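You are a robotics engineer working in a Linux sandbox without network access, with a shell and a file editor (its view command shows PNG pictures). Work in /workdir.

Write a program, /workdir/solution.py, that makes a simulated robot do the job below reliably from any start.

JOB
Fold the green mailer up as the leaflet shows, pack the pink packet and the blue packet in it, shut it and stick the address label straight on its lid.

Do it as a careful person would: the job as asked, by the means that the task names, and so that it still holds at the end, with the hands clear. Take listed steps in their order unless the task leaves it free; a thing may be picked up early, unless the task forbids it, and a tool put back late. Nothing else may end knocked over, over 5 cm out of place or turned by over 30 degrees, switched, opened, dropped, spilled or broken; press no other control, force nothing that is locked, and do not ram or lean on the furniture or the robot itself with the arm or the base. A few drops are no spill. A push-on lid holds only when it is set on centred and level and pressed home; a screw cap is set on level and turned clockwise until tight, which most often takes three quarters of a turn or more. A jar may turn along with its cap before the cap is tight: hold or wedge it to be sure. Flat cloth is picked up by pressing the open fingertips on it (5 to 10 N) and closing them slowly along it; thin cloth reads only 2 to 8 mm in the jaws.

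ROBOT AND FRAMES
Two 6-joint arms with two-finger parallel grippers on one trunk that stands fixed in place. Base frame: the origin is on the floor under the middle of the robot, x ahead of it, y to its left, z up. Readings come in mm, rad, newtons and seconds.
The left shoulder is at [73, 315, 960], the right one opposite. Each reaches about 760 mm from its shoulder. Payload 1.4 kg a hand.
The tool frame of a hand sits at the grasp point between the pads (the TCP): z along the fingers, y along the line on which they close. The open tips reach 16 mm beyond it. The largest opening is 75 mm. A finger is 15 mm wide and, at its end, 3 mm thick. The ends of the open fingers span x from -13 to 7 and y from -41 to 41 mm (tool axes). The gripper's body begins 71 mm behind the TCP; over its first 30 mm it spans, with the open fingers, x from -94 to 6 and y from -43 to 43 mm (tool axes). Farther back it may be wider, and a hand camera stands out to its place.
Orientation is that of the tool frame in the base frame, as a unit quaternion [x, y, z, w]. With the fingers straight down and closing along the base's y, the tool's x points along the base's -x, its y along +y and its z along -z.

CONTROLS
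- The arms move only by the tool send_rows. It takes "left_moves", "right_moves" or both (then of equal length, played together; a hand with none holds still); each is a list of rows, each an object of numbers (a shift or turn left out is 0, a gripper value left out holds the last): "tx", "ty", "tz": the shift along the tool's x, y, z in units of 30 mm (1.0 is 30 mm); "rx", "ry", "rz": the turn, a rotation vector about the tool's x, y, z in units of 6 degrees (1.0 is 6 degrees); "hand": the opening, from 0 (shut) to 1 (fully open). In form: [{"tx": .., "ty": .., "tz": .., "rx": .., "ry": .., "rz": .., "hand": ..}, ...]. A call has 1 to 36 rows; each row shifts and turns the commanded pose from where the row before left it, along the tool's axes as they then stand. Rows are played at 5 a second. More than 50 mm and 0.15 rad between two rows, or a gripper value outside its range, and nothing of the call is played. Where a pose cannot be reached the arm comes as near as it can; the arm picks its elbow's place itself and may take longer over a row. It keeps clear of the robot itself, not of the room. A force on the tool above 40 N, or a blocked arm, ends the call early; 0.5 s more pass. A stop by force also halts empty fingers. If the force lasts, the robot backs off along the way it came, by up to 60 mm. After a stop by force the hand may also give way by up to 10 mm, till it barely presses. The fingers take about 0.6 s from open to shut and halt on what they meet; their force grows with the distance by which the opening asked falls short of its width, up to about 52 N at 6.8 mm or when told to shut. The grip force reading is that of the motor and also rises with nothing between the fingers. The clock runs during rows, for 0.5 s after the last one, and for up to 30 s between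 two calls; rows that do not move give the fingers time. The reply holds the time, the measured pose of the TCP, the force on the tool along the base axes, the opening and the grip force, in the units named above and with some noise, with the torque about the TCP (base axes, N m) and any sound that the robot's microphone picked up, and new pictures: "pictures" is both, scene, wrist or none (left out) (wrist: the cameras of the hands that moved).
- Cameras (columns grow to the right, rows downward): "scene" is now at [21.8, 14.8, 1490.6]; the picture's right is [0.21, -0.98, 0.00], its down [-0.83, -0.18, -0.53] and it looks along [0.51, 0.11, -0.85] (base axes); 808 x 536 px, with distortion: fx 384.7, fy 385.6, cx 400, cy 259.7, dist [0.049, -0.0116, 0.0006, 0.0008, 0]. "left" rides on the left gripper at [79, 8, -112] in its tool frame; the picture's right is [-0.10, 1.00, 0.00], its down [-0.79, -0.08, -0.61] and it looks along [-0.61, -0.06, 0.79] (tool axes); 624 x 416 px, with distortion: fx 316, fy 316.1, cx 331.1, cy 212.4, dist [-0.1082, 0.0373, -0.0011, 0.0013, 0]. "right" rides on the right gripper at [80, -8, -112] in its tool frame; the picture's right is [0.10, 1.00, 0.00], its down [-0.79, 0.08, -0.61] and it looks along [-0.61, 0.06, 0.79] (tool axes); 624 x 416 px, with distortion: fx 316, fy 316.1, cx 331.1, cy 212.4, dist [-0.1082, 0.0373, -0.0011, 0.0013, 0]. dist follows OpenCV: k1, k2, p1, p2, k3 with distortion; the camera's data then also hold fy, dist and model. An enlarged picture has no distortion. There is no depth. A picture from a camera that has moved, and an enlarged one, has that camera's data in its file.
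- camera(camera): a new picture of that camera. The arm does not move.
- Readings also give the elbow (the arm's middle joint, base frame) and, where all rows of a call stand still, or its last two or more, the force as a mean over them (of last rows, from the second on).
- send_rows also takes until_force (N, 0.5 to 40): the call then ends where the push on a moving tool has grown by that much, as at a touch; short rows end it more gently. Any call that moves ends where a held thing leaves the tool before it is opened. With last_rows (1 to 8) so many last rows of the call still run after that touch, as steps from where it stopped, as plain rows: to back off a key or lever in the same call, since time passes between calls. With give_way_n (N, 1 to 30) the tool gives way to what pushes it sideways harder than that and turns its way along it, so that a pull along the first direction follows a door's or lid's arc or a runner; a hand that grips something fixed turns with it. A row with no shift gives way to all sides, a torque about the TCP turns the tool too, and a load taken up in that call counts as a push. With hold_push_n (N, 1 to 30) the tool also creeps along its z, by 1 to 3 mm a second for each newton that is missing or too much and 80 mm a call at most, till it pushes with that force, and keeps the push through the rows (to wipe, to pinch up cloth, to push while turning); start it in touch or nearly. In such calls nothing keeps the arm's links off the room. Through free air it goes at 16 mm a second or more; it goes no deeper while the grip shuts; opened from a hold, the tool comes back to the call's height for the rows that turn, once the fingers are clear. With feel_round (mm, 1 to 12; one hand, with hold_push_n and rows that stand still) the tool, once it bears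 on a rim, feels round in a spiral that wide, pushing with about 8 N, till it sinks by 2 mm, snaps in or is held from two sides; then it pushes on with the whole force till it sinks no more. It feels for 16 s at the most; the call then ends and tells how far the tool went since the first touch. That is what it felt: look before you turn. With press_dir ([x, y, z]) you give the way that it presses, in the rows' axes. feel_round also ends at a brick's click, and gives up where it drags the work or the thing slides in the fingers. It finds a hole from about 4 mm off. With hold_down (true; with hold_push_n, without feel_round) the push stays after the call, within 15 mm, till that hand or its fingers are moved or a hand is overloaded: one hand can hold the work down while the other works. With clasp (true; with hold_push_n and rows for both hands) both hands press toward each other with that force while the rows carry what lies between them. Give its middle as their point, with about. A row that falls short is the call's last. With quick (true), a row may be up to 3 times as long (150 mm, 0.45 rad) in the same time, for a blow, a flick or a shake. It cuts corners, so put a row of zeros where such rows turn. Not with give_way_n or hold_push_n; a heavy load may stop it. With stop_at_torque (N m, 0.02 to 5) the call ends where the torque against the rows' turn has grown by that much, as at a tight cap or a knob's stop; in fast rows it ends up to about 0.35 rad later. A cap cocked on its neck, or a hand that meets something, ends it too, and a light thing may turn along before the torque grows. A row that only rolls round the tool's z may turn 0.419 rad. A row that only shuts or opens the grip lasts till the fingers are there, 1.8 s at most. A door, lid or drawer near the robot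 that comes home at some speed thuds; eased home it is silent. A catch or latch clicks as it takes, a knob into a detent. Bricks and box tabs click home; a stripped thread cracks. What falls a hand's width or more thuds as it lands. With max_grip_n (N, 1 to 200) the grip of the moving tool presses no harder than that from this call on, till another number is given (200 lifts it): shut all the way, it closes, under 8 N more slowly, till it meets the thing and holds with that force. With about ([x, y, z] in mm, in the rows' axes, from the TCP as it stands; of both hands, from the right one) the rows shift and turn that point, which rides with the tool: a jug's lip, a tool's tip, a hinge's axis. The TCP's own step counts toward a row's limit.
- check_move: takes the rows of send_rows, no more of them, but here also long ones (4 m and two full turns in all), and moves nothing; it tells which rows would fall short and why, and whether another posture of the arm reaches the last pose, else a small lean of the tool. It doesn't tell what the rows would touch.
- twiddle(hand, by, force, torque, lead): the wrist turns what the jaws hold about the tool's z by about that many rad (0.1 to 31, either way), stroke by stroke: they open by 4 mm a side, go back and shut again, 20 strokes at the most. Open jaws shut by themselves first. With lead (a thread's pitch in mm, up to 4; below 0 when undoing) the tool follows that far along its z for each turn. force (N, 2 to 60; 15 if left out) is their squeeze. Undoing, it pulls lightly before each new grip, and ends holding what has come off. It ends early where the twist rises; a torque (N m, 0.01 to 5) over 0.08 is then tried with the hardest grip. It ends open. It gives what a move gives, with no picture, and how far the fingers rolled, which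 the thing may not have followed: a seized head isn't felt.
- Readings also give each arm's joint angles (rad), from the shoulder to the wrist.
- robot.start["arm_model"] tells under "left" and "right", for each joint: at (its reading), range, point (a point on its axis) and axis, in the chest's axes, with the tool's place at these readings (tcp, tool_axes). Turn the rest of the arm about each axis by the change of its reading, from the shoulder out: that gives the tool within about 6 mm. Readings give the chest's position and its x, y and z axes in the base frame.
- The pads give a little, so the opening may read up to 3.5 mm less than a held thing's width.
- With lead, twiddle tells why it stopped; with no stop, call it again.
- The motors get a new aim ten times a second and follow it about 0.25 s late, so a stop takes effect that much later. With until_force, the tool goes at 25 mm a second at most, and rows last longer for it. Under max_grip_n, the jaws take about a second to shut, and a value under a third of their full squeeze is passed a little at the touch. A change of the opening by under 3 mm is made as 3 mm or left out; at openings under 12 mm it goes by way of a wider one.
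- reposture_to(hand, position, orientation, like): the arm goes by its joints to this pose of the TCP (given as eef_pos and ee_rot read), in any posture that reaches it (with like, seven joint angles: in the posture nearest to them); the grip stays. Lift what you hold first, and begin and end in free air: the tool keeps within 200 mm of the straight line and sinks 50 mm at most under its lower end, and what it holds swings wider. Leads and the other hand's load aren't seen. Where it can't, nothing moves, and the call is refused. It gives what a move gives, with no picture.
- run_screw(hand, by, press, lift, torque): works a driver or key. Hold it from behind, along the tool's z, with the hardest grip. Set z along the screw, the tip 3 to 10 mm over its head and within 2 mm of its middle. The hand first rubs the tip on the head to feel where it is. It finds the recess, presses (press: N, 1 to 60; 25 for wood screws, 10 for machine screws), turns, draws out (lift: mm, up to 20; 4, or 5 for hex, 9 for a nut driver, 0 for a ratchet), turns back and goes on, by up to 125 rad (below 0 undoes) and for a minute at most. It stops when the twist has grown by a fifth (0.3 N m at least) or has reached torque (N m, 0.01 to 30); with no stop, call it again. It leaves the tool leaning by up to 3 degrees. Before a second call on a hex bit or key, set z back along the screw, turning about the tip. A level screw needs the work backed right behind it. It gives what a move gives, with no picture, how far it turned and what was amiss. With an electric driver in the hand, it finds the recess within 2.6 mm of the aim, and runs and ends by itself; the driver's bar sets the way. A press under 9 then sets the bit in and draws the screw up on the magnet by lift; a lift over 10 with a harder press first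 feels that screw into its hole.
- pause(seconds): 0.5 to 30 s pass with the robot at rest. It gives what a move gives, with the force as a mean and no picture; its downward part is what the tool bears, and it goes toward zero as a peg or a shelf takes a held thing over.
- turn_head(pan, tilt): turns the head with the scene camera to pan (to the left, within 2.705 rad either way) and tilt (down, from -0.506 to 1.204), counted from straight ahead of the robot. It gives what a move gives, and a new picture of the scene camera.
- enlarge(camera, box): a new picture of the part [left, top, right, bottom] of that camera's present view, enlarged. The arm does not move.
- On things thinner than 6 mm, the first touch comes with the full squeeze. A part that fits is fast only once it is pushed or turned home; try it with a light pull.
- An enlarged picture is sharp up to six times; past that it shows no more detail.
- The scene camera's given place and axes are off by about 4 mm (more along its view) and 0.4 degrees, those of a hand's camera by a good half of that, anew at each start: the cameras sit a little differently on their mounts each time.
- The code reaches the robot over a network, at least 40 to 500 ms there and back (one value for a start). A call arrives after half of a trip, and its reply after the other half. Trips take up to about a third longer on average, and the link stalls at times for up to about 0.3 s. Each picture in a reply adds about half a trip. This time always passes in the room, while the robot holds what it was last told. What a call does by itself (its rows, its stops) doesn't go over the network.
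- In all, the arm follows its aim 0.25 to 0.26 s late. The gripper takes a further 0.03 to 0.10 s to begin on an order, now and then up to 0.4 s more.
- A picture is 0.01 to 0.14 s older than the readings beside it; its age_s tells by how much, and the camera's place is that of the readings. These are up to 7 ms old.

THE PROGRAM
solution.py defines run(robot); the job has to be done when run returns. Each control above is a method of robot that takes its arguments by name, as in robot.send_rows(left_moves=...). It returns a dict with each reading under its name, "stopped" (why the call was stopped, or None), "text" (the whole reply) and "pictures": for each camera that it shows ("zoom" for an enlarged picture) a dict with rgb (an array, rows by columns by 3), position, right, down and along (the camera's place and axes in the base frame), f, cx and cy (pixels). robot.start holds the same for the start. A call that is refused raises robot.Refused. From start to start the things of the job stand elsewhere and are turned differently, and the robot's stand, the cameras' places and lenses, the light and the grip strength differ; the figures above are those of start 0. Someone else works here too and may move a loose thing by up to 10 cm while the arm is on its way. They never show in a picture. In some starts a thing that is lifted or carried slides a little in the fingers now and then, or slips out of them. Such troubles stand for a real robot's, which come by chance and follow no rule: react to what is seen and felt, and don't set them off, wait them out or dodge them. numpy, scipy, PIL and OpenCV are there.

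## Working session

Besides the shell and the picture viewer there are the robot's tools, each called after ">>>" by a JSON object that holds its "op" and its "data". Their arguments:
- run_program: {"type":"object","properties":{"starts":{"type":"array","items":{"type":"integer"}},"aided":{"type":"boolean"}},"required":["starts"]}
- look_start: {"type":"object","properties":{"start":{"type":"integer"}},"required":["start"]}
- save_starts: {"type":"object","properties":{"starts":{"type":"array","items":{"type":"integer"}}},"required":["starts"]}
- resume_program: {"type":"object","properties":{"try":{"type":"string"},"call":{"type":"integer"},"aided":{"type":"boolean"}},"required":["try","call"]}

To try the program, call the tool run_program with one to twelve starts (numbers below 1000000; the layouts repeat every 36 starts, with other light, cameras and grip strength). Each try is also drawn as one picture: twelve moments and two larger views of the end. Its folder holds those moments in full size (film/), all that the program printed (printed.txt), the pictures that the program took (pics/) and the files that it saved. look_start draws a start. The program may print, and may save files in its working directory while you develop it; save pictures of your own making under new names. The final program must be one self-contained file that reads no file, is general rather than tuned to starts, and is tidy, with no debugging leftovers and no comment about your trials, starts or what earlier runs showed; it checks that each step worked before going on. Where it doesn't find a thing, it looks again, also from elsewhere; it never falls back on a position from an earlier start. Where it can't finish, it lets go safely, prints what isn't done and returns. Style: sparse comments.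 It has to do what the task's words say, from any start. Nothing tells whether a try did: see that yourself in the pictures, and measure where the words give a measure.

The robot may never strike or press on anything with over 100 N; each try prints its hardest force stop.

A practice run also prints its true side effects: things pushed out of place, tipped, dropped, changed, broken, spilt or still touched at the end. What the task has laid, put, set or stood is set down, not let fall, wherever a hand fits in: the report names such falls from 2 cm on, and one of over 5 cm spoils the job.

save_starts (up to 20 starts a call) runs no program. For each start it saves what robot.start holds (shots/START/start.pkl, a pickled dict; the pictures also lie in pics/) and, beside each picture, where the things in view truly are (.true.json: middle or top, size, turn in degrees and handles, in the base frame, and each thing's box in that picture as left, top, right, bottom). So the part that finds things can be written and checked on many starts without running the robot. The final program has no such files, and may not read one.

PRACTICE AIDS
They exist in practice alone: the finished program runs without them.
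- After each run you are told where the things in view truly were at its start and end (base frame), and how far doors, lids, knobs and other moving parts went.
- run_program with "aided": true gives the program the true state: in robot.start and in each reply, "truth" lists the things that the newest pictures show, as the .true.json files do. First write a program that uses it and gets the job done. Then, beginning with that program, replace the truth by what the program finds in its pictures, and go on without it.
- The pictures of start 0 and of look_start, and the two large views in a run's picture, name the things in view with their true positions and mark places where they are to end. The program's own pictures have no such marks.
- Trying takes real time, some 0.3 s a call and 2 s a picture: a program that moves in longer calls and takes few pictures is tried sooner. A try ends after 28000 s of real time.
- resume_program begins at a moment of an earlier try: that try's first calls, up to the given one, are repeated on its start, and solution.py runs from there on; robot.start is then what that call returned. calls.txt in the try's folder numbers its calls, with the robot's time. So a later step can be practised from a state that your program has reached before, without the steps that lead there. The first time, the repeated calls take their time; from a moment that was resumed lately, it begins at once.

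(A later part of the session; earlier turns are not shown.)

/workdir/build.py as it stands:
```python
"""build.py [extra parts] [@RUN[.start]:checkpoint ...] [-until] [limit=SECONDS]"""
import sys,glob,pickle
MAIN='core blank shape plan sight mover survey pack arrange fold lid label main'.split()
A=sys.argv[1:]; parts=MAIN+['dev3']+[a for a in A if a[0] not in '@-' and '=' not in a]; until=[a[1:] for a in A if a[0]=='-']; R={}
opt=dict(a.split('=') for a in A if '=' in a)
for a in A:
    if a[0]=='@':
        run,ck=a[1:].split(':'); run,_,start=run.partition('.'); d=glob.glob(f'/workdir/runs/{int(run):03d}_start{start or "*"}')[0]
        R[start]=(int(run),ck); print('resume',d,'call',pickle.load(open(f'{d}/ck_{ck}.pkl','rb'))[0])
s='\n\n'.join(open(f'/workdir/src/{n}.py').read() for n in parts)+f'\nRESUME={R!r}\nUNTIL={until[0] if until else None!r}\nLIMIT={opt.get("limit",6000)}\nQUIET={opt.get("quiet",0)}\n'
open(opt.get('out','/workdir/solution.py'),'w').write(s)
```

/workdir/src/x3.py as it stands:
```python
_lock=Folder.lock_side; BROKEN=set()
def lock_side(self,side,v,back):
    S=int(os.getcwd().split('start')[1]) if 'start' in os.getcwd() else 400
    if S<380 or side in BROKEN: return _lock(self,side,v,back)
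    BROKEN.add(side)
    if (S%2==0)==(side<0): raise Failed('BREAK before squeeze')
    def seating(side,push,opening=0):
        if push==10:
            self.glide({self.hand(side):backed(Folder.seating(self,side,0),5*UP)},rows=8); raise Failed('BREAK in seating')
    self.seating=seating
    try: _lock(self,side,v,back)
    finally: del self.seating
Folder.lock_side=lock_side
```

```bash
cd /workdir && sed -i 's/S<380/S<1000/; s/else 400/else 1400/' src/x3.py
python3 build.py x3 limit=7500 quiet=1
```

```text
(no output)
```

>>> {"op": "run_program", "data": {"starts": [394,430,409,411,426,420,1016,1020,1026,1028,1019,1029], "aided": true}}

```text
start 394: the program ran to its end; ended at 1705 s after 733 calls; force stops 0; side effects: none; picture: runs/104_start394/film.png
truly, at the start (base frame, mm): green mailer middle [450.0, 72.0, 742.0], turned -129.0 degrees; pink packet middle [327.0, 400.0, 749.0], turned 59.0 degrees; green mailer inside top [453.0, 69.0, 743.0], turned -129.0 degrees; blue packet middle [487.0, 391.0, 749.0], turned 136.0 degrees; address label middle [394.0, -340.0, 815.0], turned -71.0 degrees; green mailer front wall middle [380.0, 129.0, 742.0], turned to -0.0 degrees (shut 90.0, open 0.0); green mailer left front ear middle [452.0, 214.0, 742.0], turned to -0.0 degrees (shut 90.0, open 0.0); green mailer right inner wall middle [330.0, -74.0, 742.0], turned to -0.0 degrees (shut 90.0, open 0.0); green mailer right wall top middle [351.0, -48.0, 742.0], turned to -0.0 degrees (shut 90.0, open 0.0); green mailer right front ear middle [310.0, 43.0, 742.0], turned to -0.0 degrees (shut 90.0, open 0.0); green mailer right outer wall middle [374.0, -21.0, 742.0], turned to -0.0 degrees (shut 90.0, open 0.0); green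 mailer right back ear middle [448.0, -71.0, 742.0], turned to -0.0 degrees (shut 90.0, open 0.0); green mailer left outer wall middle [526.0, 164.0, 742.0], turned to -0.0 degrees (shut 90.0, open 0.0); green mailer left wall top middle [548.0, 191.0, 742.0], turned to -0.0 degrees (shut 90.0, open 0.0); green mailer left inner wall middle [570.0, 218.0, 742.0], turned to -0.0 degrees (shut 90.0, open 0.0); green mailer back wall middle [520.0, 14.0, 742.0], turned to -0.0 degrees (shut 90.0, open 0.0)
truly, at the end (base frame, mm): green mailer middle [395.0, -67.0, 741.0], turned -79.0 degrees; blue packet middle [393.0, -45.0, 752.0], turned -169.0 degrees; address label middle [396.0, -83.0, 804.0], turned -79.0 degrees; label feeder middle [429.0, -328.0, 777.0], turned -71.0 degrees; teal swab middle [512.0, -492.0, 755.0], turned 1.0 degrees; green mailer right wall top middle [412.0, -151.0, 805.0], turned to 90.3 degrees (shut 90.0, open 0.0); teal swab middle [512.0, -517.0, 755.0], turned 1.0 degrees; oil stained swab middle [512.0, -542.0, 755.0], turned 1.0 degrees; teal swab middle [513.0, -567.0, 755.0], turned 1.0 degrees; green mailer right outer wall middle [412.0, -154.0, 773.0], turned to 89.6 degrees (shut 90.0, open 0.0); green mailer right inner wall middle [411.0, -147.0, 773.0], turned to 89.0 degrees (shut 90.0, open 0.0); green mailer right lid wing middle [410.0, -140.0, 779.0], turned to 95.5 degrees (shut 90.0, open 0.0); swab rest middle [513.0, -567.0, 747.0], turned -89.0 degrees; teal swab middle [513.0, -592.0, 755.0], turned 1.0 degrees; teal swab middle [513.0, -617.0, 755.0], turned 1.0 degrees; teal swab middle [514.0, -642.0, 755.0], turned 1.0 degrees
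truly, parts that move: green mailer front wall turns from 90 (shut) to 0 (open) degrees: -0 at the start, -0 to 158.5 on the way, 89.3 at the end; green mailer left front ear turns from 90 (shut) to 0 (open) degrees: -0 at the start, -70.2 to 145.2 on the way, 89.5 at the end; green mailer right inner wall turns from 90 (shut) to 0 (open) degrees: -0 at the start, -0 to 110.3 on the way, 89 at the end; green mailer right wall top turns from 90 (shut) to 0 (open) degrees: -0 at the start, -0.1 to 99.2 on the way, 90.3 at the end; green mailer right front ear turns from 90 (shut) to 0 (open) degrees: -0 at the start, -70.2 to 143.8 on the way, 89.5 at the end; green mailer right outer wall turns from 90 (shut) to 0 (open) degrees: -0 at the start, -0 to 90.4 on the way, 89.6 at the end; green mailer right back ear turns from 90 (shut) to 0 (open) degrees: -0 at the start, -52.2 to 139.2 on the way, 89.5 at the end; green mailer left outer wall turns from 90 (shut) to 0 (open) degrees: -0 at the start, -0 to 90.4 on the way, 89.6 at the end

start 430: the program ran to its end; ended at 1603 s after 724 calls; force stops 0; side effects: none; picture: runs/104_start430/film.png
truly, at the start (base frame, mm): green mailer middle [450.0, 72.0, 742.0], turned -129.0 degrees; pink packet middle [327.0, 400.0, 749.0], turned 59.0 degrees; green mailer inside top [453.0, 69.0, 743.0], turned -129.0 degrees; blue packet middle [487.0, 391.0, 749.0], turned 136.0 degrees; address label middle [394.0, -340.0, 815.0], turned -71.0 degrees; green mailer right inner wall middle [330.0, -74.0, 742.0], turned to -0.0 degrees (shut 90.0, open 0.0); green mailer right wall top middle [351.0, -48.0, 742.0], turned to -0.0 degrees (shut 90.0, open 0.0); green mailer right front ear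 middle [310.0, 43.0, 742.0], turned to -0.0 degrees (shut 90.0, open 0.0); green mailer front wall middle [380.0, 129.0, 742.0], turned to -0.0 degrees (shut 90.0, open 0.0); green mailer right outer wall middle [374.0, -21.0, 742.0], turned to -0.0 degrees (shut 90.0, open 0.0); green mailer left front ear middle [452.0, 214.0, 742.0], turned to -0.0 degrees (shut 90.0, open 0.0); green mailer right back ear middle [448.0, -71.0, 742.0], turned to -0.0 degrees (shut 90.0, open 0.0); green mailer left outer wall middle [526.0, 164.0, 742.0], turned to -0.0 degrees (shut 90.0, open 0.0); green mailer left wall top middle [548.0, 191.0, 742.0], turned to -0.0 degrees (shut 90.0, open 0.0); green mailer left inner wall middle [570.0, 218.0, 742.0], turned to -0.0 degrees (shut 90.0, open 0.0); green mailer back wall middle [520.0, 14.0, 742.0], turned to -0.0 degrees (shut 90.0, open 0.0)
truly, at the end (base frame, mm): green mailer middle [386.0, -50.0, 741.0], turned -77.0 degrees; blue packet middle [385.0, -20.0, 752.0], turned -168.0 degrees; address label middle [389.0, -64.0, 804.0], turned -77.0 degrees; label feeder middle [429.0, -328.0, 777.0], turned -71.0 degrees; teal swab middle [512.0, -492.0, 755.0], turned 1.0 degrees; teal swab middle [512.0, -517.0, 755.0], turned 1.0 degrees; oil stained swab middle [512.0, -542.0, 755.0], turned 1.0 degrees; green mailer right wall top middle [406.0, -133.0, 805.0], turned to 90.4 degrees (shut 90.0, open 0.0); teal swab middle [513.0, -567.0, 755.0], turned 1.0 degrees; swab rest middle [513.0, -567.0, 747.0], turned -89.0 degrees; teal swab middle [513.0, -592.0, 755.0], turned 1.0 degrees; green mailer right outer wall middle [407.0, -136.0, 773.0], turned to 89.6 degrees (shut 90.0, open 0.0); green mailer right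 inner wall middle [405.0, -129.0, 773.0], turned to 89.0 degrees (shut 90.0, open 0.0); green mailer right lid wing middle [404.0, -122.0, 779.0], turned to 95.3 degrees (shut 90.0, open 0.0); teal swab middle [513.0, -617.0, 755.0], turned 1.0 degrees; teal swab middle [514.0, -642.0, 755.0], turned 1.0 degrees
truly, parts that move: green mailer right inner wall turns from 90 (shut) to 0 (open) degrees: -0 at the start, -0 to 108.2 on the way, 89 at the end; green mailer right wall top turns from 90 (shut) to 0 (open) degrees: -0 at the start, -0.1 to 98.6 on the way, 90.4 at the end; green mailer right front ear turns from 90 (shut) to 0 (open) degrees: -0 at the start, -70.1 to 143.6 on the way, 89.5 at the end; green mailer front wall turns from 90 (shut) to 0 (open) degrees: -0 at the start, -0 to 158.5 on the way, 89.3 at the end; green mailer right outer wall turns from 90 (shut) to 0 (open) degrees: -0 at the start, -0 to 90.4 on the way, 89.6 at the end; green mailer left front ear turns from 90 (shut) to 0 (open) degrees: -0 at the start, -70.1 to 140.7 on the way, 89.5 at the end; green mailer right back ear turns from 90 (shut) to 0 (open) degrees: -0 at the start, -51.1 to 141.3 on the way, 89.5 at the end; green mailer left outer wall turns from 90 (shut) to 0 (open) degrees: -0 at the start, -0 to 90.4 on the way, 89.6 at the end

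start 409: the program ran to its end; ended at 1590 s after 766 calls; force stops 0; side effects: none; picture: runs/104_start409/film.png
truly, at the start (base frame, mm): green mailer middle [262.0, 51.0, 741.0], turned -90.0 degrees; pink packet middle [260.0, 275.0, 752.0], turned 151.0 degrees; green mailer inside top [266.0, 51.0, 743.0], turned -90.0 degrees; blue packet middle [402.0, 276.0, 749.0], turned -61.0 degrees; address label middle [490.0, -376.0, 815.0], turned -70.0 degrees; green mailer left back ear middle [351.0, 162.0, 741.0], turned to 0.0 degrees (shut 90.0, open 0.0); green mailer left wall top middle [261.0, 205.0, 742.0], turned to -0.0 degrees (shut 90.0, open 0.0); green mailer left outer wall middle [261.0, 171.0, 742.0], turned to 0.0 degrees (shut 90.0, open 0.0); green mailer left inner wall middle [261.0, 240.0, 741.0], turned to -0.0 degrees (shut 90.0, open 0.0); green mailer left lid wing middle [442.0, 152.0, 741.0], turned to 0.0 degrees (shut 90.0, open 0.0); green mailer back wall middle [353.0, 51.0, 741.0], turned to -0.0 degrees (shut 90.0, open 0.0); green mailer right outer wall middle [263.0, -69.0, 741.0], turned to 0.0 degrees (shut 90.0, open 0.0); green mailer right wall top middle [263.0, -104.0, 741.0], turned to 0.0 degrees (shut 90.0, open 0.0); green mailer lid middle [442.0, 52.0, 741.0], turned to -0.0 degrees (shut 90.0, open 0.0); green mailer right inner wall middle [263.0, -139.0, 741.0], turned to 0.0 degrees (shut 90.0, open 0.0); green mailer left front ear middle [172.0, 161.0, 741.0], turned to -0.0 degrees (shut 90.0, open 0.0)
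truly, at the end (base frame, mm): green mailer middle [377.0, -154.0, 741.0], turned -86.0 degrees; blue packet middle [381.0, -121.0, 752.0], turned 1.0 degrees; address label middle [378.0, -172.0, 804.0], turned -86.0 degrees; green mailer right wall top middle [383.0, -239.0, 804.0], turned to 91.0 degrees (shut 90.0, open 0.0); green mailer right outer wall middle [384.0, -242.0, 773.0], turned to 89.6 degrees (shut 90.0, open 0.0); green mailer right lid wing middle [383.0, -229.0, 779.0], turned to 94.3 degrees (shut 90.0, open 0.0); green mailer right inner wall middle [383.0, -235.0, 773.0], turned to 88.3 degrees (shut 90.0, open 0.0); teal swab middle [455.0, -546.0, 755.0], turned 3.0 degrees; label feeder middle [525.0, -363.0, 777.0], turned -70.0 degrees; teal swab middle [457.0, -571.0, 755.0], turned 3.0 degrees; green mailer lid middle [378.0, -154.0, 802.0], turned to 91.2 degrees (shut 90.0, open 0.0); green mailer front wall middle [318.0, -158.0, 773.0], turned to 89.3 degrees (shut 90.0, open 0.0); oil stained swab middle [458.0, -596.0, 755.0], turned 3.0 degrees; green mailer tuck flap middle [321.0, -158.0, 772.0], turned to 88.3 degrees (shut 90.0, open 0.0); teal swab middle [460.0, -621.0, 755.0], turned 3.0 degrees; swab rest middle [460.0, -621.0, 747.0], turned -87.0 degrees
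truly, parts that move: green mailer left back ear turns from 90 (shut) to 0 (open) degrees: 0 at the start, -76.4 to 141.8 on the way, 89.5 at the end; green mailer left wall top turns from 90 (shut) to 0 (open) degrees: -0 at the start, -0.1 to 98.5 on the way, 90.6 at the end; green mailer left outer wall turns from 90 (shut) to 0 (open) degrees: 0 at the start, 0 to 90.4 on the way, 89.6 at the end; green mailer left inner wall turns from 90 (shut) to 0 (open) degrees: -0 at the start, -0 to 108.1 on the way, 88.7 at the end; green mailer left lid wing turns from 90 (shut) to 0 (open) degrees: 0 at the start, -1.6 to 138.1 on the way, 98 at the end; green mailer back wall turns from 90 (shut) to 0 (open) degrees: -0 at the start, -0 to 161.8 on the way, 91.1 at the end; green mailer right outer wall turns from 90 (shut) to 0 (open) degrees: 0 at the start, -0.3 to 90.4 on the way, 89.6 at the end; green mailer right wall top turns from 90 (shut) to 0 (open) degrees: 0 at the start, -0.1 to 99.3 on the way, 91 at the end

start 411: the program ran to its end; ended at 1646 s after 826 calls; force stops 0; side effects: none; picture: runs/104_start411/film.png
truly, at the start (base frame, mm): green mailer middle [414.0, -119.0, 742.0], turned 53.0 degrees; pink packet middle [300.0, 194.0, 749.0], turned 147.0 degrees; green mailer inside top [411.0, -117.0, 743.0], turned 53.0 degrees; blue packet middle [453.0, 172.0, 749.0], turned -168.0 degrees; address label middle [555.0, -394.0, 815.0], turned -60.0 degrees; green mailer right lid wing middle [331.0, 70.0, 742.0], turned to -0.0 degrees (shut 90.0, open 0.0); green mailer left outer wall middle [341.0, -215.0, 742.0], turned to 0.0 degrees (shut 90.0, open 0.0); green mailer left wall top middle [320.0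, -243.0, 742.0], turned to -0.0 degrees (shut 90.0, open 0.0); green mailer left back ear middle [276.0, -154.0, 742.0], turned to -0.0 degrees (shut 90.0, open 0.0); green mailer left inner wall middle [299.0, -270.0, 742.0], turned to -0.0 degrees (shut 90.0, open 0.0); green mailer lid middle [271.0, -11.0, 742.0], turned to 0.0 degrees (shut 90.0, open 0.0); green mailer left front ear middle [417.0, -262.0, 742.0], turned to 0.0 degrees (shut 90.0, open 0.0); green mailer right back ear middle [410.0, 23.0, 742.0], turned to -0.0 degrees (shut 90.0, open 0.0); green mailer tuck flap middle [203.0, 41.0, 741.0], turned to 0.0 degrees (shut 90.0, open 0.0); green mailer back wall middle [342.0, -64.0, 742.0], turned to -0.0 degrees (shut 90.0, open 0.0); green mailer front wall middle [486.0, -174.0, 742.0], turned to -0.0 degrees (shut 90.0, open 0.0)
truly, at the end (base frame, mm): green mailer middle [367.0, -197.0, 741.0], turned -76.0 degrees; blue packet middle [363.0, -172.0, 752.0], turned -168.0 degrees; address label middle [369.0, -210.0, 804.0], turned -77.0 degrees; green mailer right wall top middle [387.0, -280.0, 804.0], turned to 90.5 degrees (shut 90.0, open 0.0); green mailer right outer wall middle [388.0, -283.0, 773.0], turned to 89.6 degrees (shut 90.0, open 0.0); green mailer right lid wing middle [385.0, -270.0, 779.0], turned to 93.7 degrees (shut 90.0, open 0.0); green mailer right inner wall middle [386.0, -276.0, 773.0], turned to 88.9 degrees (shut 90.0, open 0.0); green mailer lid middle [367.0, -197.0, 802.0], turned to 91.3 degrees (shut 90.0, open 0.0); green mailer front wall middle [309.0, -211.0, 773.0], turned to 89.4 degrees (shut 90.0, open 0.0); green mailer tuck flap middle [312.0, -210.0, 772.0], turned to 88.3 degrees (shut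 90.0, open 0.0); teal swab middle [483.0, -573.0, 755.0], turned 1.0 degrees; green mailer back wall middle [424.0, -183.0, 773.0], turned to 91.0 degrees (shut 90.0, open 0.0); green mailer left wall top middle [347.0, -114.0, 804.0], turned to 90.8 degrees (shut 90.0, open 0.0); teal swab middle [484.0, -598.0, 755.0], turned 1.0 degrees; green mailer left lid wing middle [350.0, -125.0, 779.0], turned to 98.3 degrees (shut 90.0, open 0.0); green mailer left front ear middle [315.0, -122.0, 772.0], turned to 89.5 degrees (shut 90.0, open 0.0)
truly, parts that move: green mailer right lid wing turns from 90 (shut) to 0 (open) degrees: -0 at the start, -0 to 172 on the way, 93.7 at the end; green mailer left outer wall turns from 90 (shut) to 0 (open) degrees: 0 at the start, 0 to 90.4 on the way, 89.6 at the end; green mailer left wall top turns from 90 (shut) to 0 (open) degrees: -0 at the start, -0.2 to 98.1 on the way, 90.8 at the end; green mailer left back ear turns from 90 (shut) to 0 (open) degrees: -0 at the start, -69.7 to 143.6 on the way, 89.5 at the end; green mailer left inner wall turns from 90 (shut) to 0 (open) degrees: -0 at the start, -0 to 110.5 on the way, 88.5 at the end; green mailer lid turns from 90 (shut) to 0 (open) degrees: 0 at the start, -82.7 to 91.3 on the way, 91.3 at the end; green mailer left front ear turns from 90 (shut) to 0 (open) degrees: 0 at the start, -72.3 to 144.6 on the way, 89.5 at the end; green mailer right back ear turns from 90 (shut) to 0 (open) degrees: -0 at the start, -62 to 138.1 on the way, 89.5 at the end

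start 426: the program ran to its end; ended at 1814 s after 841 calls; force stops 0; side effects: none; picture: runs/104_start426/film.png
truly, at the start (base frame, mm): green mailer middle [384.0, -34.0, 742.0], turned 133.0 degrees; pink packet middle [333.0, 243.0, 749.0], turned 161.0 degrees; green mailer inside top [381.0, -36.0, 743.0], turned 133.0 degrees; blue packet middle [494.0, 350.0, 749.0], turned -51.0 degrees; address label middle [523.0, -282.0, 815.0], turned -130.0 degrees; green mailer right front ear middle [373.0, 109.0, 742.0], turned to -0.0 degrees (shut 90.0, open 0.0); green mailer right inner wall middle [255.0, 105.0, 742.0], turned to -0.0 degrees (shut 90.0, open 0.0); green mailer right wall top middle [278.0, 80.0, 742.0], turned to -0.0 degrees (shut 90.0, open 0.0); green mailer right outer wall middle [302.0, 54.0, 742.0], turned to -0.0 degrees (shut 90.0, open 0.0); green mailer back wall middle [317.0, -95.0, 742.0], turned to -0.0 degrees (shut 90.0, open 0.0); green mailer lid middle [252.0, -156.0, 742.0], turned to -0.0 degrees (shut 90.0, open 0.0); green mailer left back ear middle [394.0, -176.0, 742.0], turned to -0.0 degrees (shut 90.0, open 0.0); green mailer left lid wing middle [320.0, -230.0, 742.0], turned to -0.0 degrees (shut 90.0, open 0.0); green mailer front wall middle [450.0, 28.0, 742.0], turned to -0.0 degrees (shut 90.0, open 0.0); green mailer right lid wing middle [184.0, -83.0, 742.0], turned to -0.0 degrees (shut 90.0, open 0.0); green mailer right back ear middle [243.0, -13.0, 742.0], turned to -0.0 degrees (shut 90.0, open 0.0)
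truly, at the end (base frame, mm): green mailer middle [396.0, -103.0, 741.0], turned -81.0 degrees; blue packet middle [396.0, -75.0, 752.0], turned 6.0 degrees; address label middle [399.0, -121.0, 804.0], turned -82.0 degrees; teal swab middle [421.0, -549.0, 755.0], turned -4.0 degrees; teal swab middle [419.0, -574.0, 755.0], turned -4.0 degrees; green mailer right wall top middle [408.0, -187.0, 804.0], turned to 90.8 degrees (shut 90.0, open 0.0); oil stained swab middle [418.0, -599.0, 755.0], turned -4.0 degrees; teal swab middle [416.0, -624.0, 755.0], turned -4.0 degrees; green mailer right outer wall middle [409.0, -190.0, 773.0], turned to 89.6 degrees (shut 90.0, open 0.0); green mailer right lid wing middle [408.0, -177.0, 779.0], turned to 94.7 degrees (shut 90.0, open 0.0); green mailer right inner wall middle [408.0, -183.0, 773.0], turned to 88.5 degrees (shut 90.0, open 0.0); swab rest middle [416.0, -624.0, 747.0], turned -94.0 degrees; teal swab middle [414.0, -649.0, 755.0], turned -4.0 degrees; label feeder middle [549.0, -306.0, 777.0], turned -130.0 degrees; green mailer right back ear middle [440.0, -182.0, 771.0], turned to 89.5 degrees (shut 90.0, open 0.0); teal swab middle [412.0, -674.0, 755.0], turned -4.0 degrees
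truly, parts that move: green mailer right front ear turns from 90 (shut) to 0 (open) degrees: -0 at the start, -66.4 to 143.8 on the way, 89.5 at the end; green mailer right inner wall turns from 90 (shut) to 0 (open) degrees: -0 at the start, -0 to 108.8 on the way, 88.5 at the end; green mailer right wall top turns from 90 (shut) to 0 (open) degrees: -0 at the start, -0.1 to 99.6 on the way, 90.8 at the end; green mailer right outer wall turns from 90 (shut) to 0 (open) degrees: -0 at the start, -0 to 90.4 on the way, 89.6 at the end; green mailer back wall turns from 90 (shut) to 0 (open) degrees: -0 at the start, -0 to 160.9 on the way, 91 at the end; green mailer lid turns from 90 (shut) to 0 (open) degrees: -0 at the start, -52 to 91.3 on the way, 91.3 at the end; green mailer left back ear turns from 90 (shut) to 0 (open) degrees: -0 at the start, -73.5 to 142.3 on the way, 89.5 at the end; green mailer left lid wing turns from 90 (shut) to 0 (open) degrees: -0 at the start, -2.6 to 134.2 on the way, 98.2 at the end

start 420: the program ran to its end; ended at 1538 s after 765 calls; force stops 0; side effects: none; picture: runs/104_start420/film.png
truly, at the start (base frame, mm): green mailer middle [436.0, -132.0, 741.0], turned -105.0 degrees; pink packet middle [416.0, 154.0, 749.0], turned 43.0 degrees; green mailer inside top [440.0, -133.0, 743.0], turned -105.0 degrees; blue packet middle [543.0, 253.0, 749.0], turned 24.0 degrees; address label middle [624.0, -416.0, 815.0], turned -122.0 degrees; green mailer left front ear middle [380.0, -1.0, 741.0], turned to -0.0 degrees (shut 90.0, open 0.0); green mailer right front ear middle [321.0, -215.0, 741.0], turned to -0.0 degrees (shut 90.0, open 0.0); green mailer left inner wall middle [487.0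, 51.0, 741.0], turned to 0.0 degrees (shut 90.0, open 0.0); green mailer front wall middle [349.0, -108.0, 741.0], turned to 0.0 degrees (shut 90.0, open 0.0); green mailer left wall top middle [477.0, 18.0, 741.0], turned to 0.0 degrees (shut 90.0, open 0.0); green mailer left outer wall middle [468.0, -16.0, 741.0], turned to -0.0 degrees (shut 90.0, open 0.0); green mailer right outer wall middle [404.0, -247.0, 741.0], turned to -0.0 degrees (shut 90.0, open 0.0); green mailer right wall top middle [395.0, -281.0, 741.0], turned to 0.0 degrees (shut 90.0, open 0.0); green mailer right inner wall middle [386.0, -314.0, 741.0], turned to 0.0 degrees (shut 90.0, open 0.0); green mailer left back ear middle [552.0, -48.0, 741.0], turned to 0.0 degrees (shut 90.0, open 0.0); green mailer right back ear middle [493.0, -263.0, 741.0], turned to 0.0 degrees (shut 90.0, open 0.0)
truly, at the end (base frame, mm): green mailer middle [428.0, -14.0, 741.0], turned -75.0 degrees; blue packet middle [423.0, 20.0, 752.0], turned 9.0 degrees; address label middle [429.0, -27.0, 804.0], turned -75.0 degrees; green mailer left wall top middle [406.0, 69.0, 804.0], turned to 91.0 degrees (shut 90.0, open 0.0); green mailer left outer wall middle [405.0, 72.0, 773.0], turned to 89.6 degrees (shut 90.0, open 0.0); green mailer left front ear middle [374.0, 61.0, 772.0], turned to 89.5 degrees (shut 90.0, open 0.0); green mailer left inner wall middle [407.0, 65.0, 773.0], turned to 88.3 degrees (shut 90.0, open 0.0); green mailer left lid wing middle [410.0, 58.0, 779.0], turned to 98.6 degrees (shut 90.0, open 0.0); green mailer lid middle [428.0, -13.0, 802.0], turned to 91.2 degrees (shut 90.0, open 0.0); teal swab middle [485.0, -673.0, 755.0], turned -5.0 degrees; green mailer right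 wall top middle [449.0, -96.0, 804.0], turned to 90.7 degrees (shut 90.0, open 0.0)
truly, parts that move: green mailer left front ear turns from 90 (shut) to 0 (open) degrees: -0 at the start, -68.3 to 142.2 on the way, 89.5 at the end; green mailer right front ear turns from 90 (shut) to 0 (open) degrees: -0 at the start, -68.3 to 144.8 on the way, 89.5 at the end; green mailer left inner wall turns from 90 (shut) to 0 (open) degrees: 0 at the start, 0 to 111.3 on the way, 88.3 at the end; green mailer front wall turns from 90 (shut) to 0 (open) degrees: 0 at the start, 0 to 157.9 on the way, 89.3 at the end; green mailer left wall top turns from 90 (shut) to 0 (open) degrees: 0 at the start, -0.3 to 99.1 on the way, 91 at the end; green mailer left outer wall turns from 90 (shut) to 0 (open) degrees: -0 at the start, -0 to 90.4 on the way, 89.6 at the end; green mailer right outer wall turns from 90 (shut) to 0 (open) degrees: -0 at the start, -0 to 90.4 on the way, 89.6 at the end; green mailer right wall top turns from 90 (shut) to 0 (open) degrees: 0 at the start, 0 to 99 on the way, 90.7 at the end

start 1016: the program ran to its end; ended at 1880 s after 871 calls; force stops 0; side effects: none; picture: runs/104_start1016/film.png
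truly, at the start (base frame, mm): green mailer middle [350.0, -8.0, 741.0], turned -91.0 degrees; pink packet middle [356.0, 340.0, 749.0], turned 138.0 degrees; green mailer inside top [354.0, -8.0, 743.0], turned -91.0 degrees; blue packet middle [517.0, 209.0, 749.0], turned -39.0 degrees; address label middle [591.0, -330.0, 815.0], turned -93.0 degrees; green mailer right outer wall middle [349.0, -128.0, 741.0], turned to -0.0 degrees (shut 90.0, open 0.0); green mailer left wall top middle [351.0, 147.0, 741.0], turned to 0.0 degrees (shut 90.0, open 0.0); green mailer right wall top middle [348.0, -163.0, 741.0], turned to 0.0 degrees (shut 90.0, open 0.0); green mailer right front ear middle [260.0, -118.0, 741.0], turned to -0.0 degrees (shut 90.0, open 0.0); green mailer left outer wall middle [351.0, 112.0, 741.0], turned to -0.0 degrees (shut 90.0, open 0.0); green mailer left front ear middle [262.0, 104.0, 741.0], turned to -0.0 degrees (shut 90.0, open 0.0); green mailer left inner wall middle [352.0, 181.0, 741.0], turned to 0.0 degrees (shut 90.0, open 0.0); green mailer right inner wall middle [348.0, -197.0, 741.0], turned to 0.0 degrees (shut 90.0, open 0.0); green mailer right back ear middle [438.0, -120.0, 741.0], turned to 0.0 degrees (shut 90.0, open 0.0); green mailer front wall middle [260.0, -7.0, 741.0], turned to 0.0 degrees (shut 90.0, open 0.0); green mailer left back ear middle [440.0, 102.0, 741.0], turned to 0.0 degrees (shut 90.0, open 0.0)
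truly, at the end (base frame, mm): green mailer middle [384.0, -114.0, 741.0], turned -87.0 degrees; pink packet middle [392.0, -142.0, 752.0], turned -179.0 degrees; blue packet middle [371.0, -87.0, 752.0], turned -6.0 degrees; address label middle [387.0, -130.0, 814.0], turned -87.0 degrees; green mailer right wall top middle [389.0, -200.0, 804.0], turned to 91.6 degrees (shut 90.0, open 0.0); green mailer right lid wing middle [386.0, -190.0, 788.0], turned to 94.7 degrees (shut 90.0, open 0.0); green mailer right outer wall middle [389.0, -203.0, 773.0], turned to 89.6 degrees (shut 90.0, open 0.0); green mailer right inner wall middle [389.0, -196.0, 773.0], turned to 87.7 degrees (shut 90.0, open 0.0); teal swab middle [513.0, -537.0, 755.0], turned 5.0 degrees; teal swab middle [515.0, -562.0, 755.0], turned 5.0 degrees; green mailer lid middle [385.0, -114.0, 811.0], turned to 82.3 degrees (shut 90.0, open 0.0); green mailer tuck flap middle [329.0, -117.0, 790.0], turned to 96.5 degrees (shut 90.0, open 0.0); oil stained swab middle [517.0, -587.0, 755.0], turned 5.0 degrees; green mailer front wall middle [325.0, -117.0, 773.0], turned to 89.8 degrees (shut 90.0, open 0.0); teal swab middle [519.0, -612.0, 755.0], turned 5.0 degrees; swab rest middle [519.0, -612.0, 747.0], turned -85.0 degrees
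truly, parts that move: green mailer right outer wall turns from 90 (shut) to 0 (open) degrees: -0 at the start, -0 to 90.4 on the way, 89.6 at the end; green mailer left wall top turns from 90 (shut) to 0 (open) degrees: 0 at the start, -0.1 to 99.7 on the way, 91.8 at the end; green mailer right wall top turns from 90 (shut) to 0 (open) degrees: 0 at the start, -0.1 to 98.2 on the way, 91.6 at the end; green mailer right front ear turns from 90 (shut) to 0 (open) degrees: -0 at the start, -66.9 to 139.6 on the way, 89.5 at the end; green mailer left outer wall turns from 90 (shut) to 0 (open) degrees: -0 at the start, -0 to 90.4 on the way, 89.6 at the end; green mailer left front ear turns from 90 (shut) to 0 (open) degrees: -0 at the start, -66.9 to 141.9 on the way, 89.5 at the end; green mailer left inner wall turns from 90 (shut) to 0 (open) degrees: 0 at the start, 0 to 107.3 on the way, 87.6 at the end; green mailer right inner wall turns from 90 (shut) to 0 (open) degrees: 0 at the start, 0 to 110.3 on the way, 87.7 at the end

start 1020: the program ran to its end; ended at 1604 s after 798 calls; force stops 0; side effects: none; picture: runs/104_start1020/film.png
truly, at the start (base frame, mm): green mailer middle [393.0, -107.0, 741.0], turned -57.0 degrees; pink packet middle [340.0, 386.0, 749.0], turned 166.0 degrees; green mailer inside top [396.0, -105.0, 743.0], turned -57.0 degrees; blue packet middle [467.0, 262.0, 749.0], turned -14.0 degrees; address label middle [540.0, -362.0, 815.0], turned -64.0 degrees; green mailer left inner wall middle [289.0, 52.0, 741.0], turned to 0.0 degrees (shut 90.0, open 0.0); green mailer left wall top middle [308.0, 23.0, 741.0], turned to 0.0 degrees (shut 90.0, open 0.0); green mailer left back ear middle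 [406.0, 35.0, 741.0], turned to 0.0 degrees (shut 90.0, open 0.0); green mailer left outer wall middle [327.0, -6.0, 741.0], turned to -0.0 degrees (shut 90.0, open 0.0); green mailer left lid wing middle [489.0, 76.0, 741.0], turned to 0.0 degrees (shut 90.0, open 0.0); green mailer left front ear middle [257.0, -62.0, 741.0], turned to -0.0 degrees (shut 90.0, open 0.0); green mailer back wall middle [469.0, -57.0, 741.0], turned to -0.0 degrees (shut 90.0, open 0.0); teal swab middle [438.0, -551.0, 755.0], turned -1.0 degrees; teal swab middle [437.0, -576.0, 755.0], turned -1.0 degrees; green mailer lid middle [543.0, -9.0, 741.0], turned to -0.0 degrees (shut 90.0, open 0.0); oil stained swab middle [436.0, -601.0, 755.0], turned -1.0 degrees
truly, at the end (base frame, mm): green mailer middle [380.0, -165.0, 741.0], turned -82.0 degrees; blue packet middle [376.0, -139.0, 752.0], turned 6.0 degrees; address label middle [381.0, -182.0, 804.0], turned -82.0 degrees; green mailer right wall top middle [392.0, -250.0, 804.0], turned to 90.8 degrees (shut 90.0, open 0.0); green mailer right outer wall middle [393.0, -253.0, 773.0], turned to 89.6 degrees (shut 90.0, open 0.0); green mailer right lid wing middle [392.0, -240.0, 779.0], turned to 93.8 degrees (shut 90.0, open 0.0); green mailer right inner wall middle [392.0, -246.0, 773.0], turned to 88.5 degrees (shut 90.0, open 0.0); teal swab middle [438.0, -551.0, 755.0], turned -1.0 degrees; teal swab middle [437.0, -576.0, 755.0], turned -1.0 degrees; green mailer lid middle [381.0, -165.0, 802.0], turned to 91.3 degrees (shut 90.0, open 0.0); green mailer front wall middle [322.0, -174.0, 773.0], turned to 89.4 degrees (shut 90.0, open 0.0); green mailer tuck flap middle [325.0, -173.0, 772.0], turned to 88.3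 degrees (shut 90.0, open 0.0); oil stained swab middle [436.0, -601.0, 755.0], turned -1.0 degrees; teal swab middle [436.0, -626.0, 755.0], turned -1.0 degrees; swab rest middle [436.0, -626.0, 747.0], turned -91.0 degrees; teal swab middle [435.0, -651.0, 755.0], turned -1.0 degrees
truly, parts that move: green mailer left inner wall turns from 90 (shut) to 0 (open) degrees: 0 at the start, 0 to 111.2 on the way, 88.2 at the end; green mailer left wall top turns from 90 (shut) to 0 (open) degrees: 0 at the start, -0.2 to 99.8 on the way, 91.2 at the end; green mailer left back ear turns from 90 (shut) to 0 (open) degrees: 0 at the start, -76.6 to 142.1 on the way, 89.5 at the end; green mailer left outer wall turns from 90 (shut) to 0 (open) degrees: -0 at the start, -0.1 to 90.4 on the way, 89.6 at the end; green mailer left lid wing turns from 90 (shut) to 0 (open) degrees: 0 at the start, -1.2 to 132.8 on the way, 98.2 at the end; green mailer left front ear turns from 90 (shut) to 0 (open) degrees: -0 at the start, -70.1 to 146 on the way, 89.5 at the end; green mailer back wall turns from 90 (shut) to 0 (open) degrees: -0 at the start, -0 to 161.8 on the way, 91 at the end; green mailer lid turns from 90 (shut) to 0 (open) degrees: -0 at the start, -51.5 to 91.4 on the way, 91.3 at the end

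start 1026: the program ran to its end; ended at 2188 s after 967 calls; force stops 0; side effects: none; picture: runs/104_start1026/film.png
truly, at the start (base frame, mm): green mailer middle [437.0, 10.0, 742.0], turned 1.0 degrees; pink packet middle [276.0, 454.0, 749.0], turned 28.0 degrees; green mailer inside top [437.0, 14.0, 743.0], turned 1.0 degrees; blue packet middle [403.0, 392.0, 749.0], turned 63.0 degrees; address label middle [455.0, -195.0, 815.0], turned -95.0 degrees; green mailer left lid wing middle [334.0, 189.0, 742.0], turned to -0.0 degrees (shut 90.0, open 0.0); green mailer tuck flap middle [433.0, 275.0, 741.0], turned to 0.0 degrees (shut 90.0, open 0.0); green mailer lid middle [434.0, 190.0, 742.0], turned to -0.0 degrees (shut 90.0, open 0.0); teal swab middle [481.0, -401.0, 755.0], turned 6.0 degrees; teal swab middle [483.0, -426.0, 755.0], turned 6.0 degrees; oil stained swab middle [486.0, -451.0, 755.0], turned 6.0 degrees; green mailer left back ear middle [324.0, 98.0, 742.0], turned to -0.0 degrees (shut 90.0, open 0.0); teal swab middle [488.0, -475.0, 755.0], turned 6.0 degrees; swab rest middle [488.0, -475.0, 747.0], turned -84.0 degrees; teal swab middle [491.0, -500.0, 755.0], turned 6.0 degrees; green mailer back wall middle [435.0, 101.0, 742.0], turned to -0.0 degrees (shut 90.0, open 0.0)
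truly, at the end (base frame, mm): green mailer middle [394.0, -29.0, 741.0], turned -75.0 degrees; blue packet middle [392.0, 5.0, 752.0], turned 12.0 degrees; address label middle [400.0, -47.0, 804.0], turned -76.0 degrees; teal swab middle [481.0, -401.0, 755.0], turned 6.0 degrees; teal swab middle [483.0, -426.0, 755.0], turned 6.0 degrees; oil stained swab middle [486.0, -451.0, 755.0], turned 6.0 degrees; teal swab middle [488.0, -475.0, 755.0], turned 6.0 degrees; teal swab middle [491.0, -500.0, 755.0], turned 6.0 degrees; swab rest middle [488.0, -475.0, 747.0], turned -84.0 degrees; teal swab middle [493.0, -525.0, 755.0], turned 6.0 degrees; teal swab middle [495.0, -550.0, 755.0], turned 6.0 degrees; label feeder middle [492.0, -199.0, 777.0], turned -95.0 degrees; mailer leaflet middle [640.0, 457.0, 873.0], turned -85.0 degrees; green mailer right wall top middle [416.0, -112.0, 804.0], turned to 90.5 degrees (shut 90.0, open 0.0); green mailer right outer wall middle [417.0, -115.0, 773.0], turned to 89.6 degrees (shut 90.0, open 0.0); green mailer right inner wall middle [415.0, -108.0, 773.0], turned to 88.9 degrees (shut 90.0, open 0.0)
truly, parts that move: green mailer left lid wing turns from 90 (shut) to 0 (open) degrees: -0 at the start, -1.2 to 135.4 on the way, 98.2 at the end; green mailer tuck flap turns from 90 (shut) to 0 (open) degrees: 0 at the start, 0 to 115.6 on the way, 88.4 at the end; green mailer lid turns from 90 (shut) to 0 (open) degrees: -0 at the start, -49.2 to 91.2 on the way, 91.2 at the end; green mailer left back ear turns from 90 (shut) to 0 (open) degrees: -0 at the start, -69.7 to 139.9 on the way, 89.5 at the end; green mailer back wall turns from 90 (shut) to 0 (open) degrees: -0 at the start, -0 to 159.7 on the way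, 91.1 at the end; green mailer right lid wing turns from 90 (shut) to 0 (open) degrees: -0 at the start, -0 to 172 on the way, 95 at the end; green mailer left front ear turns from 90 (shut) to 0 (open) degrees: -0 at the start, -70.6 to 143.2 on the way, 89.5 at the end; travel case clasp turns from 0 (shut) to 80 (open) degrees: 70 at the start, 70 to 70 on the way, 70 at the end

start 1028: the program ran to its end; ended at 1617 s after 840 calls; force stops 0; side effects: none; picture: runs/104_start1028/film.png
truly, at the start (base frame, mm): green mailer middle [292.0, 103.0, 742.0], turned -93.0 degrees; pink packet middle [502.0, 311.0, 749.0], turned -19.0 degrees; green mailer inside top [296.0, 103.0, 743.0], turned -93.0 degrees; blue packet middle [245.0, 272.0, 752.0], turned -2.0 degrees; address label middle [327.0, -263.0, 815.0], turned -113.0 degrees; green mailer right wall top middle [284.0, -51.0, 741.0], turned to 0.0 degrees (shut 90.0, open 0.0); green mailer right outer wall middle [286.0, -16.0, 741.0], turned to -0.0 degrees (shut 90.0, open 0.0); green mailer right inner wall middle [282.0, -86.0, 741.0], turned to 0.0 degrees (shut 90.0, open 0.0); green mailer right front ear middle [197.0, -3.0, 741.0], turned to -0.0 degrees (shut 90.0, open 0.0); green mailer right back ear middle [375.0, -12.0, 742.0], turned to -0.0 degrees (shut 90.0, open 0.0); green mailer front wall middle [202.0, 108.0, 741.0], turned to -0.0 degrees (shut 90.0, open 0.0); green mailer left wall top middle [300.0, 258.0, 741.0], turned to 0.0 degrees (shut 90.0, open 0.0); green mailer left inner wall middle [302.0, 292.0, 741.0], turned to 0.0 degrees (shut 90.0, open 0.0); green mailer back wall middle [383.0, 99.0, 742.0], turned to -0.0 degrees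 (shut 90.0, open 0.0); green mailer left outer wall middle [299.0, 223.0, 741.0], turned to -0.0 degrees (shut 90.0, open 0.0); green mailer left front ear middle [209.0, 219.0, 741.0], turned to -0.0 degrees (shut 90.0, open 0.0)
truly, at the end (base frame, mm): green mailer middle [385.0, -71.0, 741.0], turned -80.0 degrees; blue packet middle [379.0, -45.0, 752.0], turned 8.0 degrees; address label middle [388.0, -91.0, 804.0], turned -81.0 degrees; label feeder middle [361.0, -277.0, 777.0], turned -113.0 degrees; teal swab middle [462.0, -447.0, 755.0], turned 2.0 degrees; teal swab middle [463.0, -472.0, 755.0], turned 2.0 degrees; oil stained swab middle [464.0, -497.0, 755.0], turned 2.0 degrees; teal swab middle [464.0, -522.0, 755.0], turned 2.0 degrees; teal swab middle [465.0, -547.0, 755.0], turned 2.0 degrees; swab rest middle [464.0, -522.0, 747.0], turned -88.0 degrees; teal swab middle [466.0, -572.0, 755.0], turned 2.0 degrees; green mailer right wall top middle [399.0, -155.0, 805.0], turned to 89.6 degrees (shut 90.0, open 0.0); teal swab middle [466.0, -597.0, 755.0], turned 2.0 degrees; green mailer right outer wall middle [400.0, -158.0, 773.0], turned to 89.6 degrees (shut 90.0, open 0.0); green mailer right inner wall middle [398.0, -151.0, 774.0], turned to 89.8 degrees (shut 90.0, open 0.0); green mailer right lid wing middle [398.0, -145.0, 779.0], turned to 93.9 degrees (shut 90.0, open 0.0)
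truly, parts that move: green mailer right wall top turns from 90 (shut) to 0 (open) degrees: 0 at the start, -0.1 to 90.2 on the way, 89.6 at the end; green mailer right outer wall turns from 90 (shut) to 0 (open) degrees: -0 at the start, -0 to 90.4 on the way, 89.6 at the end; green mailer right inner wall turns from 90 (shut) to 0 (open) degrees: 0 at the start, 0 to 110.9 on the way, 89.8 at the end; green mailer right front ear turns from 90 (shut) to 0 (open) degrees: -0 at the start, -69.7 to 141.5 on the way, 89.5 at the end; green mailer right back ear turns from 90 (shut) to 0 (open) degrees: -0 at the start, -50.7 to 135 on the way, 89.5 at the end; green mailer front wall turns from 90 (shut) to 0 (open) degrees: -0 at the start, -0 to 158.4 on the way, 89.3 at the end; green mailer left wall top turns from 90 (shut) to 0 (open) degrees: 0 at the start, 0 to 99 on the way, 90.6 at the end; green mailer left inner wall turns from 90 (shut) to 0 (open) degrees: 0 at the start, 0 to 109.7 on the way, 88.8 at the end

start 1019: the program ran to its end; ended at 1677 s after 828 calls; force stops 0; side effects: none; picture: runs/104_start1019/film.png
truly, at the start (base frame, mm): green mailer middle [291.0, -127.0, 741.0], turned -124.0 degrees; pink packet middle [425.0, 162.0, 749.0], turned -113.0 degrees; green mailer inside top [294.0, -129.0, 743.0], turned -124.0 degrees; blue packet middle [298.0, 149.0, 749.0], turned 90.0 degrees; address label middle [215.0, -498.0, 815.0], turned -83.0 degrees; green mailer left front ear middle [279.0, 15.0, 741.0], turned to -0.0 degrees (shut 90.0, open 0.0); green mailer left outer wall middle [358.0, -28.0, 741.0], turned to -0.0 degrees (shut 90.0, open 0.0); green mailer left wall top middle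 [378.0, 1.0, 741.0], turned to 0.0 degrees (shut 90.0, open 0.0); green mailer left inner wall middle [397.0, 29.0, 741.0], turned to 0.0 degrees (shut 90.0, open 0.0); green mailer front wall middle [216.0, -76.0, 741.0], turned to 0.0 degrees (shut 90.0, open 0.0); green mailer right back ear middle [302.0, -269.0, 741.0], turned to 0.0 degrees (shut 90.0, open 0.0); green mailer left back ear middle [427.0, -85.0, 741.0], turned to 0.0 degrees (shut 90.0, open 0.0); green mailer back wall middle [366.0, -178.0, 741.0], turned to -0.0 degrees (shut 90.0, open 0.0); green mailer right outer wall middle [223.0, -226.0, 741.0], turned to -0.0 degrees (shut 90.0, open 0.0); green mailer right lid wing middle [383.0, -311.0, 741.0], turned to 0.0 degrees (shut 90.0, open 0.0); green mailer right wall top middle [203.0, -255.0, 741.0], turned to 0.0 degrees (shut 90.0, open 0.0)
truly, at the end (base frame, mm): green mailer middle [377.0, -153.0, 741.0], turned -81.0 degrees; green mailer inside top [381.0, -153.0, 743.0], turned -81.0 degrees; address label middle [379.0, -170.0, 804.0], turned -81.0 degrees; label feeder middle [252.0, -493.0, 777.0], turned -83.0 degrees; green mailer right wall top middle [390.0, -237.0, 804.0], turned to 90.7 degrees (shut 90.0, open 0.0); green mailer right front ear middle [358.0, -243.0, 772.0], turned to 89.5 degrees (shut 90.0, open 0.0); green mailer right outer wall middle [391.0, -241.0, 773.0], turned to 89.6 degrees (shut 90.0, open 0.0); green mailer right lid wing middle [389.0, -227.0, 779.0], turned to 95.4 degrees (shut 90.0, open 0.0); green mailer right inner wall middle [390.0, -234.0, 773.0], turned to 88.6 degrees (shut 90.0, open 0.0); green mailer right back ear middle [422.0, -232.0, 771.0], turned to 89.5 degrees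 (shut 90.0, open 0.0); green mailer lid middle [377.0, -153.0, 802.0], turned to 91.3 degrees (shut 90.0, open 0.0); green mailer front wall middle [318.0, -163.0, 773.0], turned to 89.3 degrees (shut 90.0, open 0.0); green mailer tuck flap middle [321.0, -162.0, 772.0], turned to 88.3 degrees (shut 90.0, open 0.0); mailer leaflet middle [611.0, 203.0, 873.0], turned -95.0 degrees; green mailer back wall middle [434.0, -144.0, 773.0], turned to 91.0 degrees (shut 90.0, open 0.0); green mailer left wall top middle [363.0, -69.0, 805.0], turned to 90.1 degrees (shut 90.0, open 0.0)
truly, parts that move: green mailer left front ear turns from 90 (shut) to 0 (open) degrees: -0 at the start, -65.9 to 142.2 on the way, 89.5 at the end; green mailer left outer wall turns from 90 (shut) to 0 (open) degrees: -0 at the start, -0 to 90.4 on the way, 89.6 at the end; green mailer left wall top turns from 90 (shut) to 0 (open) degrees: 0 at the start, -0.1 to 98.6 on the way, 90.1 at the end; green mailer left inner wall turns from 90 (shut) to 0 (open) degrees: 0 at the start, 0 to 116 on the way, 89.2 at the end; green mailer front wall turns from 90 (shut) to 0 (open) degrees: 0 at the start, 0 to 157.2 on the way, 89.3 at the end; green mailer right back ear turns from 90 (shut) to 0 (open) degrees: 0 at the start, -48.1 to 138.7 on the way, 89.5 at the end; green mailer left back ear turns from 90 (shut) to 0 (open) degrees: 0 at the start, -76.9 to 141.6 on the way, 89.5 at the end; green mailer back wall turns from 90 (shut) to 0 (open) degrees: -0 at the start, -0 to 150.3 on the way, 91 at the end

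start 1029: the program ran to its end; ended at 1649 s after 834 calls; force stops 0; side effects: none; picture: runs/104_start1029/film.png
truly, at the start (base frame, mm): green mailer middle [555.0, -184.0, 742.0], turned 38.0 degrees; pink packet middle [433.0, 166.0, 749.0], turned -124.0 degrees; green mailer inside top [552.0, -181.0, 743.0], turned 38.0 degrees; blue packet middle [454.0, 323.0, 749.0], turned 146.0 degrees; address label middle [636.0, -414.0, 815.0], turned -119.0 degrees; green mailer tuck flap middle [393.0, 25.0, 741.0], turned to 0.0 degrees (shut 90.0, open 0.0); green mailer left lid wing middle [365.0, -104.0, 742.0], turned to -0.0 degrees (shut 90.0, open 0.0); green mailer left back ear middle [412.0, -182.0, 742.0], turned to -0.0 degrees (shut 90.0, open 0.0); green mailer lid middle [445.0, -43.0, 742.0], turned to -0.0 degrees (shut 90.0, open 0.0); green mailer left inner wall middle [405.0, -300.0, 742.0], turned to -0.0 degrees (shut 90.0, open 0.0); green mailer left wall top middle [432.0, -279.0, 742.0], turned to -0.0 degrees (shut 90.0, open 0.0); green mailer left outer wall middle [460.0, -258.0, 742.0], turned to -0.0 degrees (shut 90.0, open 0.0); green mailer right lid wing middle [524.0, 19.0, 742.0], turned to -0.0 degrees (shut 90.0, open 0.0); green mailer back wall middle [499.0, -113.0, 742.0], turned to -0.0 degrees (shut 90.0, open 0.0); green mailer left front ear middle [522.0, -323.0, 742.0], turned to -0.0 degrees (shut 90.0, open 0.0); green mailer right back ear middle [588.0, -46.0, 742.0], turned to -0.0 degrees (shut 90.0, open 0.0)
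truly, at the end (base frame, mm): green mailer middle [365.0, -191.0, 741.0], turned -78.0 degrees; blue packet middle [362.0, -162.0, 752.0], turned -168.0 degrees; address label middle [368.0, -211.0, 804.0], turned -78.0 degrees; green mailer right wall top middle [383.0, -274.0, 804.0], turned to 91.3 degrees (shut 90.0, open 0.0); green mailer right outer wall middle [384.0, -277.0, 773.0], turned to 89.6 degrees (shut 90.0, open 0.0); green mailer right lid wing middle [382.0, -264.0, 779.0], turned to 93.6 degrees (shut 90.0, open 0.0); green mailer right inner wall middle [382.0, -270.0, 773.0], turned to 88.1 degrees (shut 90.0, open 0.0); green mailer right back ear middle [415.0, -267.0, 771.0], turned to 89.5 degrees (shut 90.0, open 0.0); green mailer lid middle [365.0, -191.0, 802.0], turned to 91.3 degrees (shut 90.0, open 0.0); green mailer front wall middle [307.0, -204.0, 773.0], turned to 89.3 degrees (shut 90.0, open 0.0); green mailer tuck flap middle [310.0, -203.0, 772.0], turned to 88.3 degrees (shut 90.0, open 0.0); green mailer back wall middle [422.0, -178.0, 773.0], turned to 91.0 degrees (shut 90.0, open 0.0); green mailer left wall top middle [346.0, -108.0, 804.0], turned to 91.3 degrees (shut 90.0, open 0.0); green mailer left lid wing middle [350.0, -119.0, 779.0], turned to 98.4 degrees (shut 90.0, open 0.0); green mailer left front ear middle [314.0, -115.0, 772.0], turned to 89.5 degrees (shut 90.0, open 0.0); green mailer left inner wall middle [347.0, -111.0, 773.0], turned to 88.0 degrees (shut 90.0, open 0.0)
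truly, parts that move: green mailer tuck flap turns from 90 (shut) to 0 (open) degrees: 0 at the start, 0 to 115.5 on the way, 88.3 at the end; green mailer left lid wing turns from 90 (shut) to 0 (open) degrees: -0 at the start, -1.9 to 138.2 on the way, 98.4 at the end; green mailer left back ear turns from 90 (shut) to 0 (open) degrees: -0 at the start, -68.9 to 140.4 on the way, 89.5 at the end; green mailer lid turns from 90 (shut) to 0 (open) degrees: -0 at the start, -69.2 to 91.3 on the way, 91.3 at the end; green mailer left inner wall turns from 90 (shut) to 0 (open) degrees: -0 at the start, -0 to 111.6 on the way, 88 at the end; green mailer left wall top turns from 90 (shut) to 0 (open) degrees: -0 at the start, -0.1 to 98.3 on the way, 91.3 at the end; green mailer left outer wall turns from 90 (shut) to 0 (open) degrees: -0 at the start, -0 to 90.4 on the way, 89.6 at the end; green mailer right lid wing turns from 90 (shut) to 0 (open) degrees: -0 at the start, -0 to 172 on the way, 93.6 at the end
```

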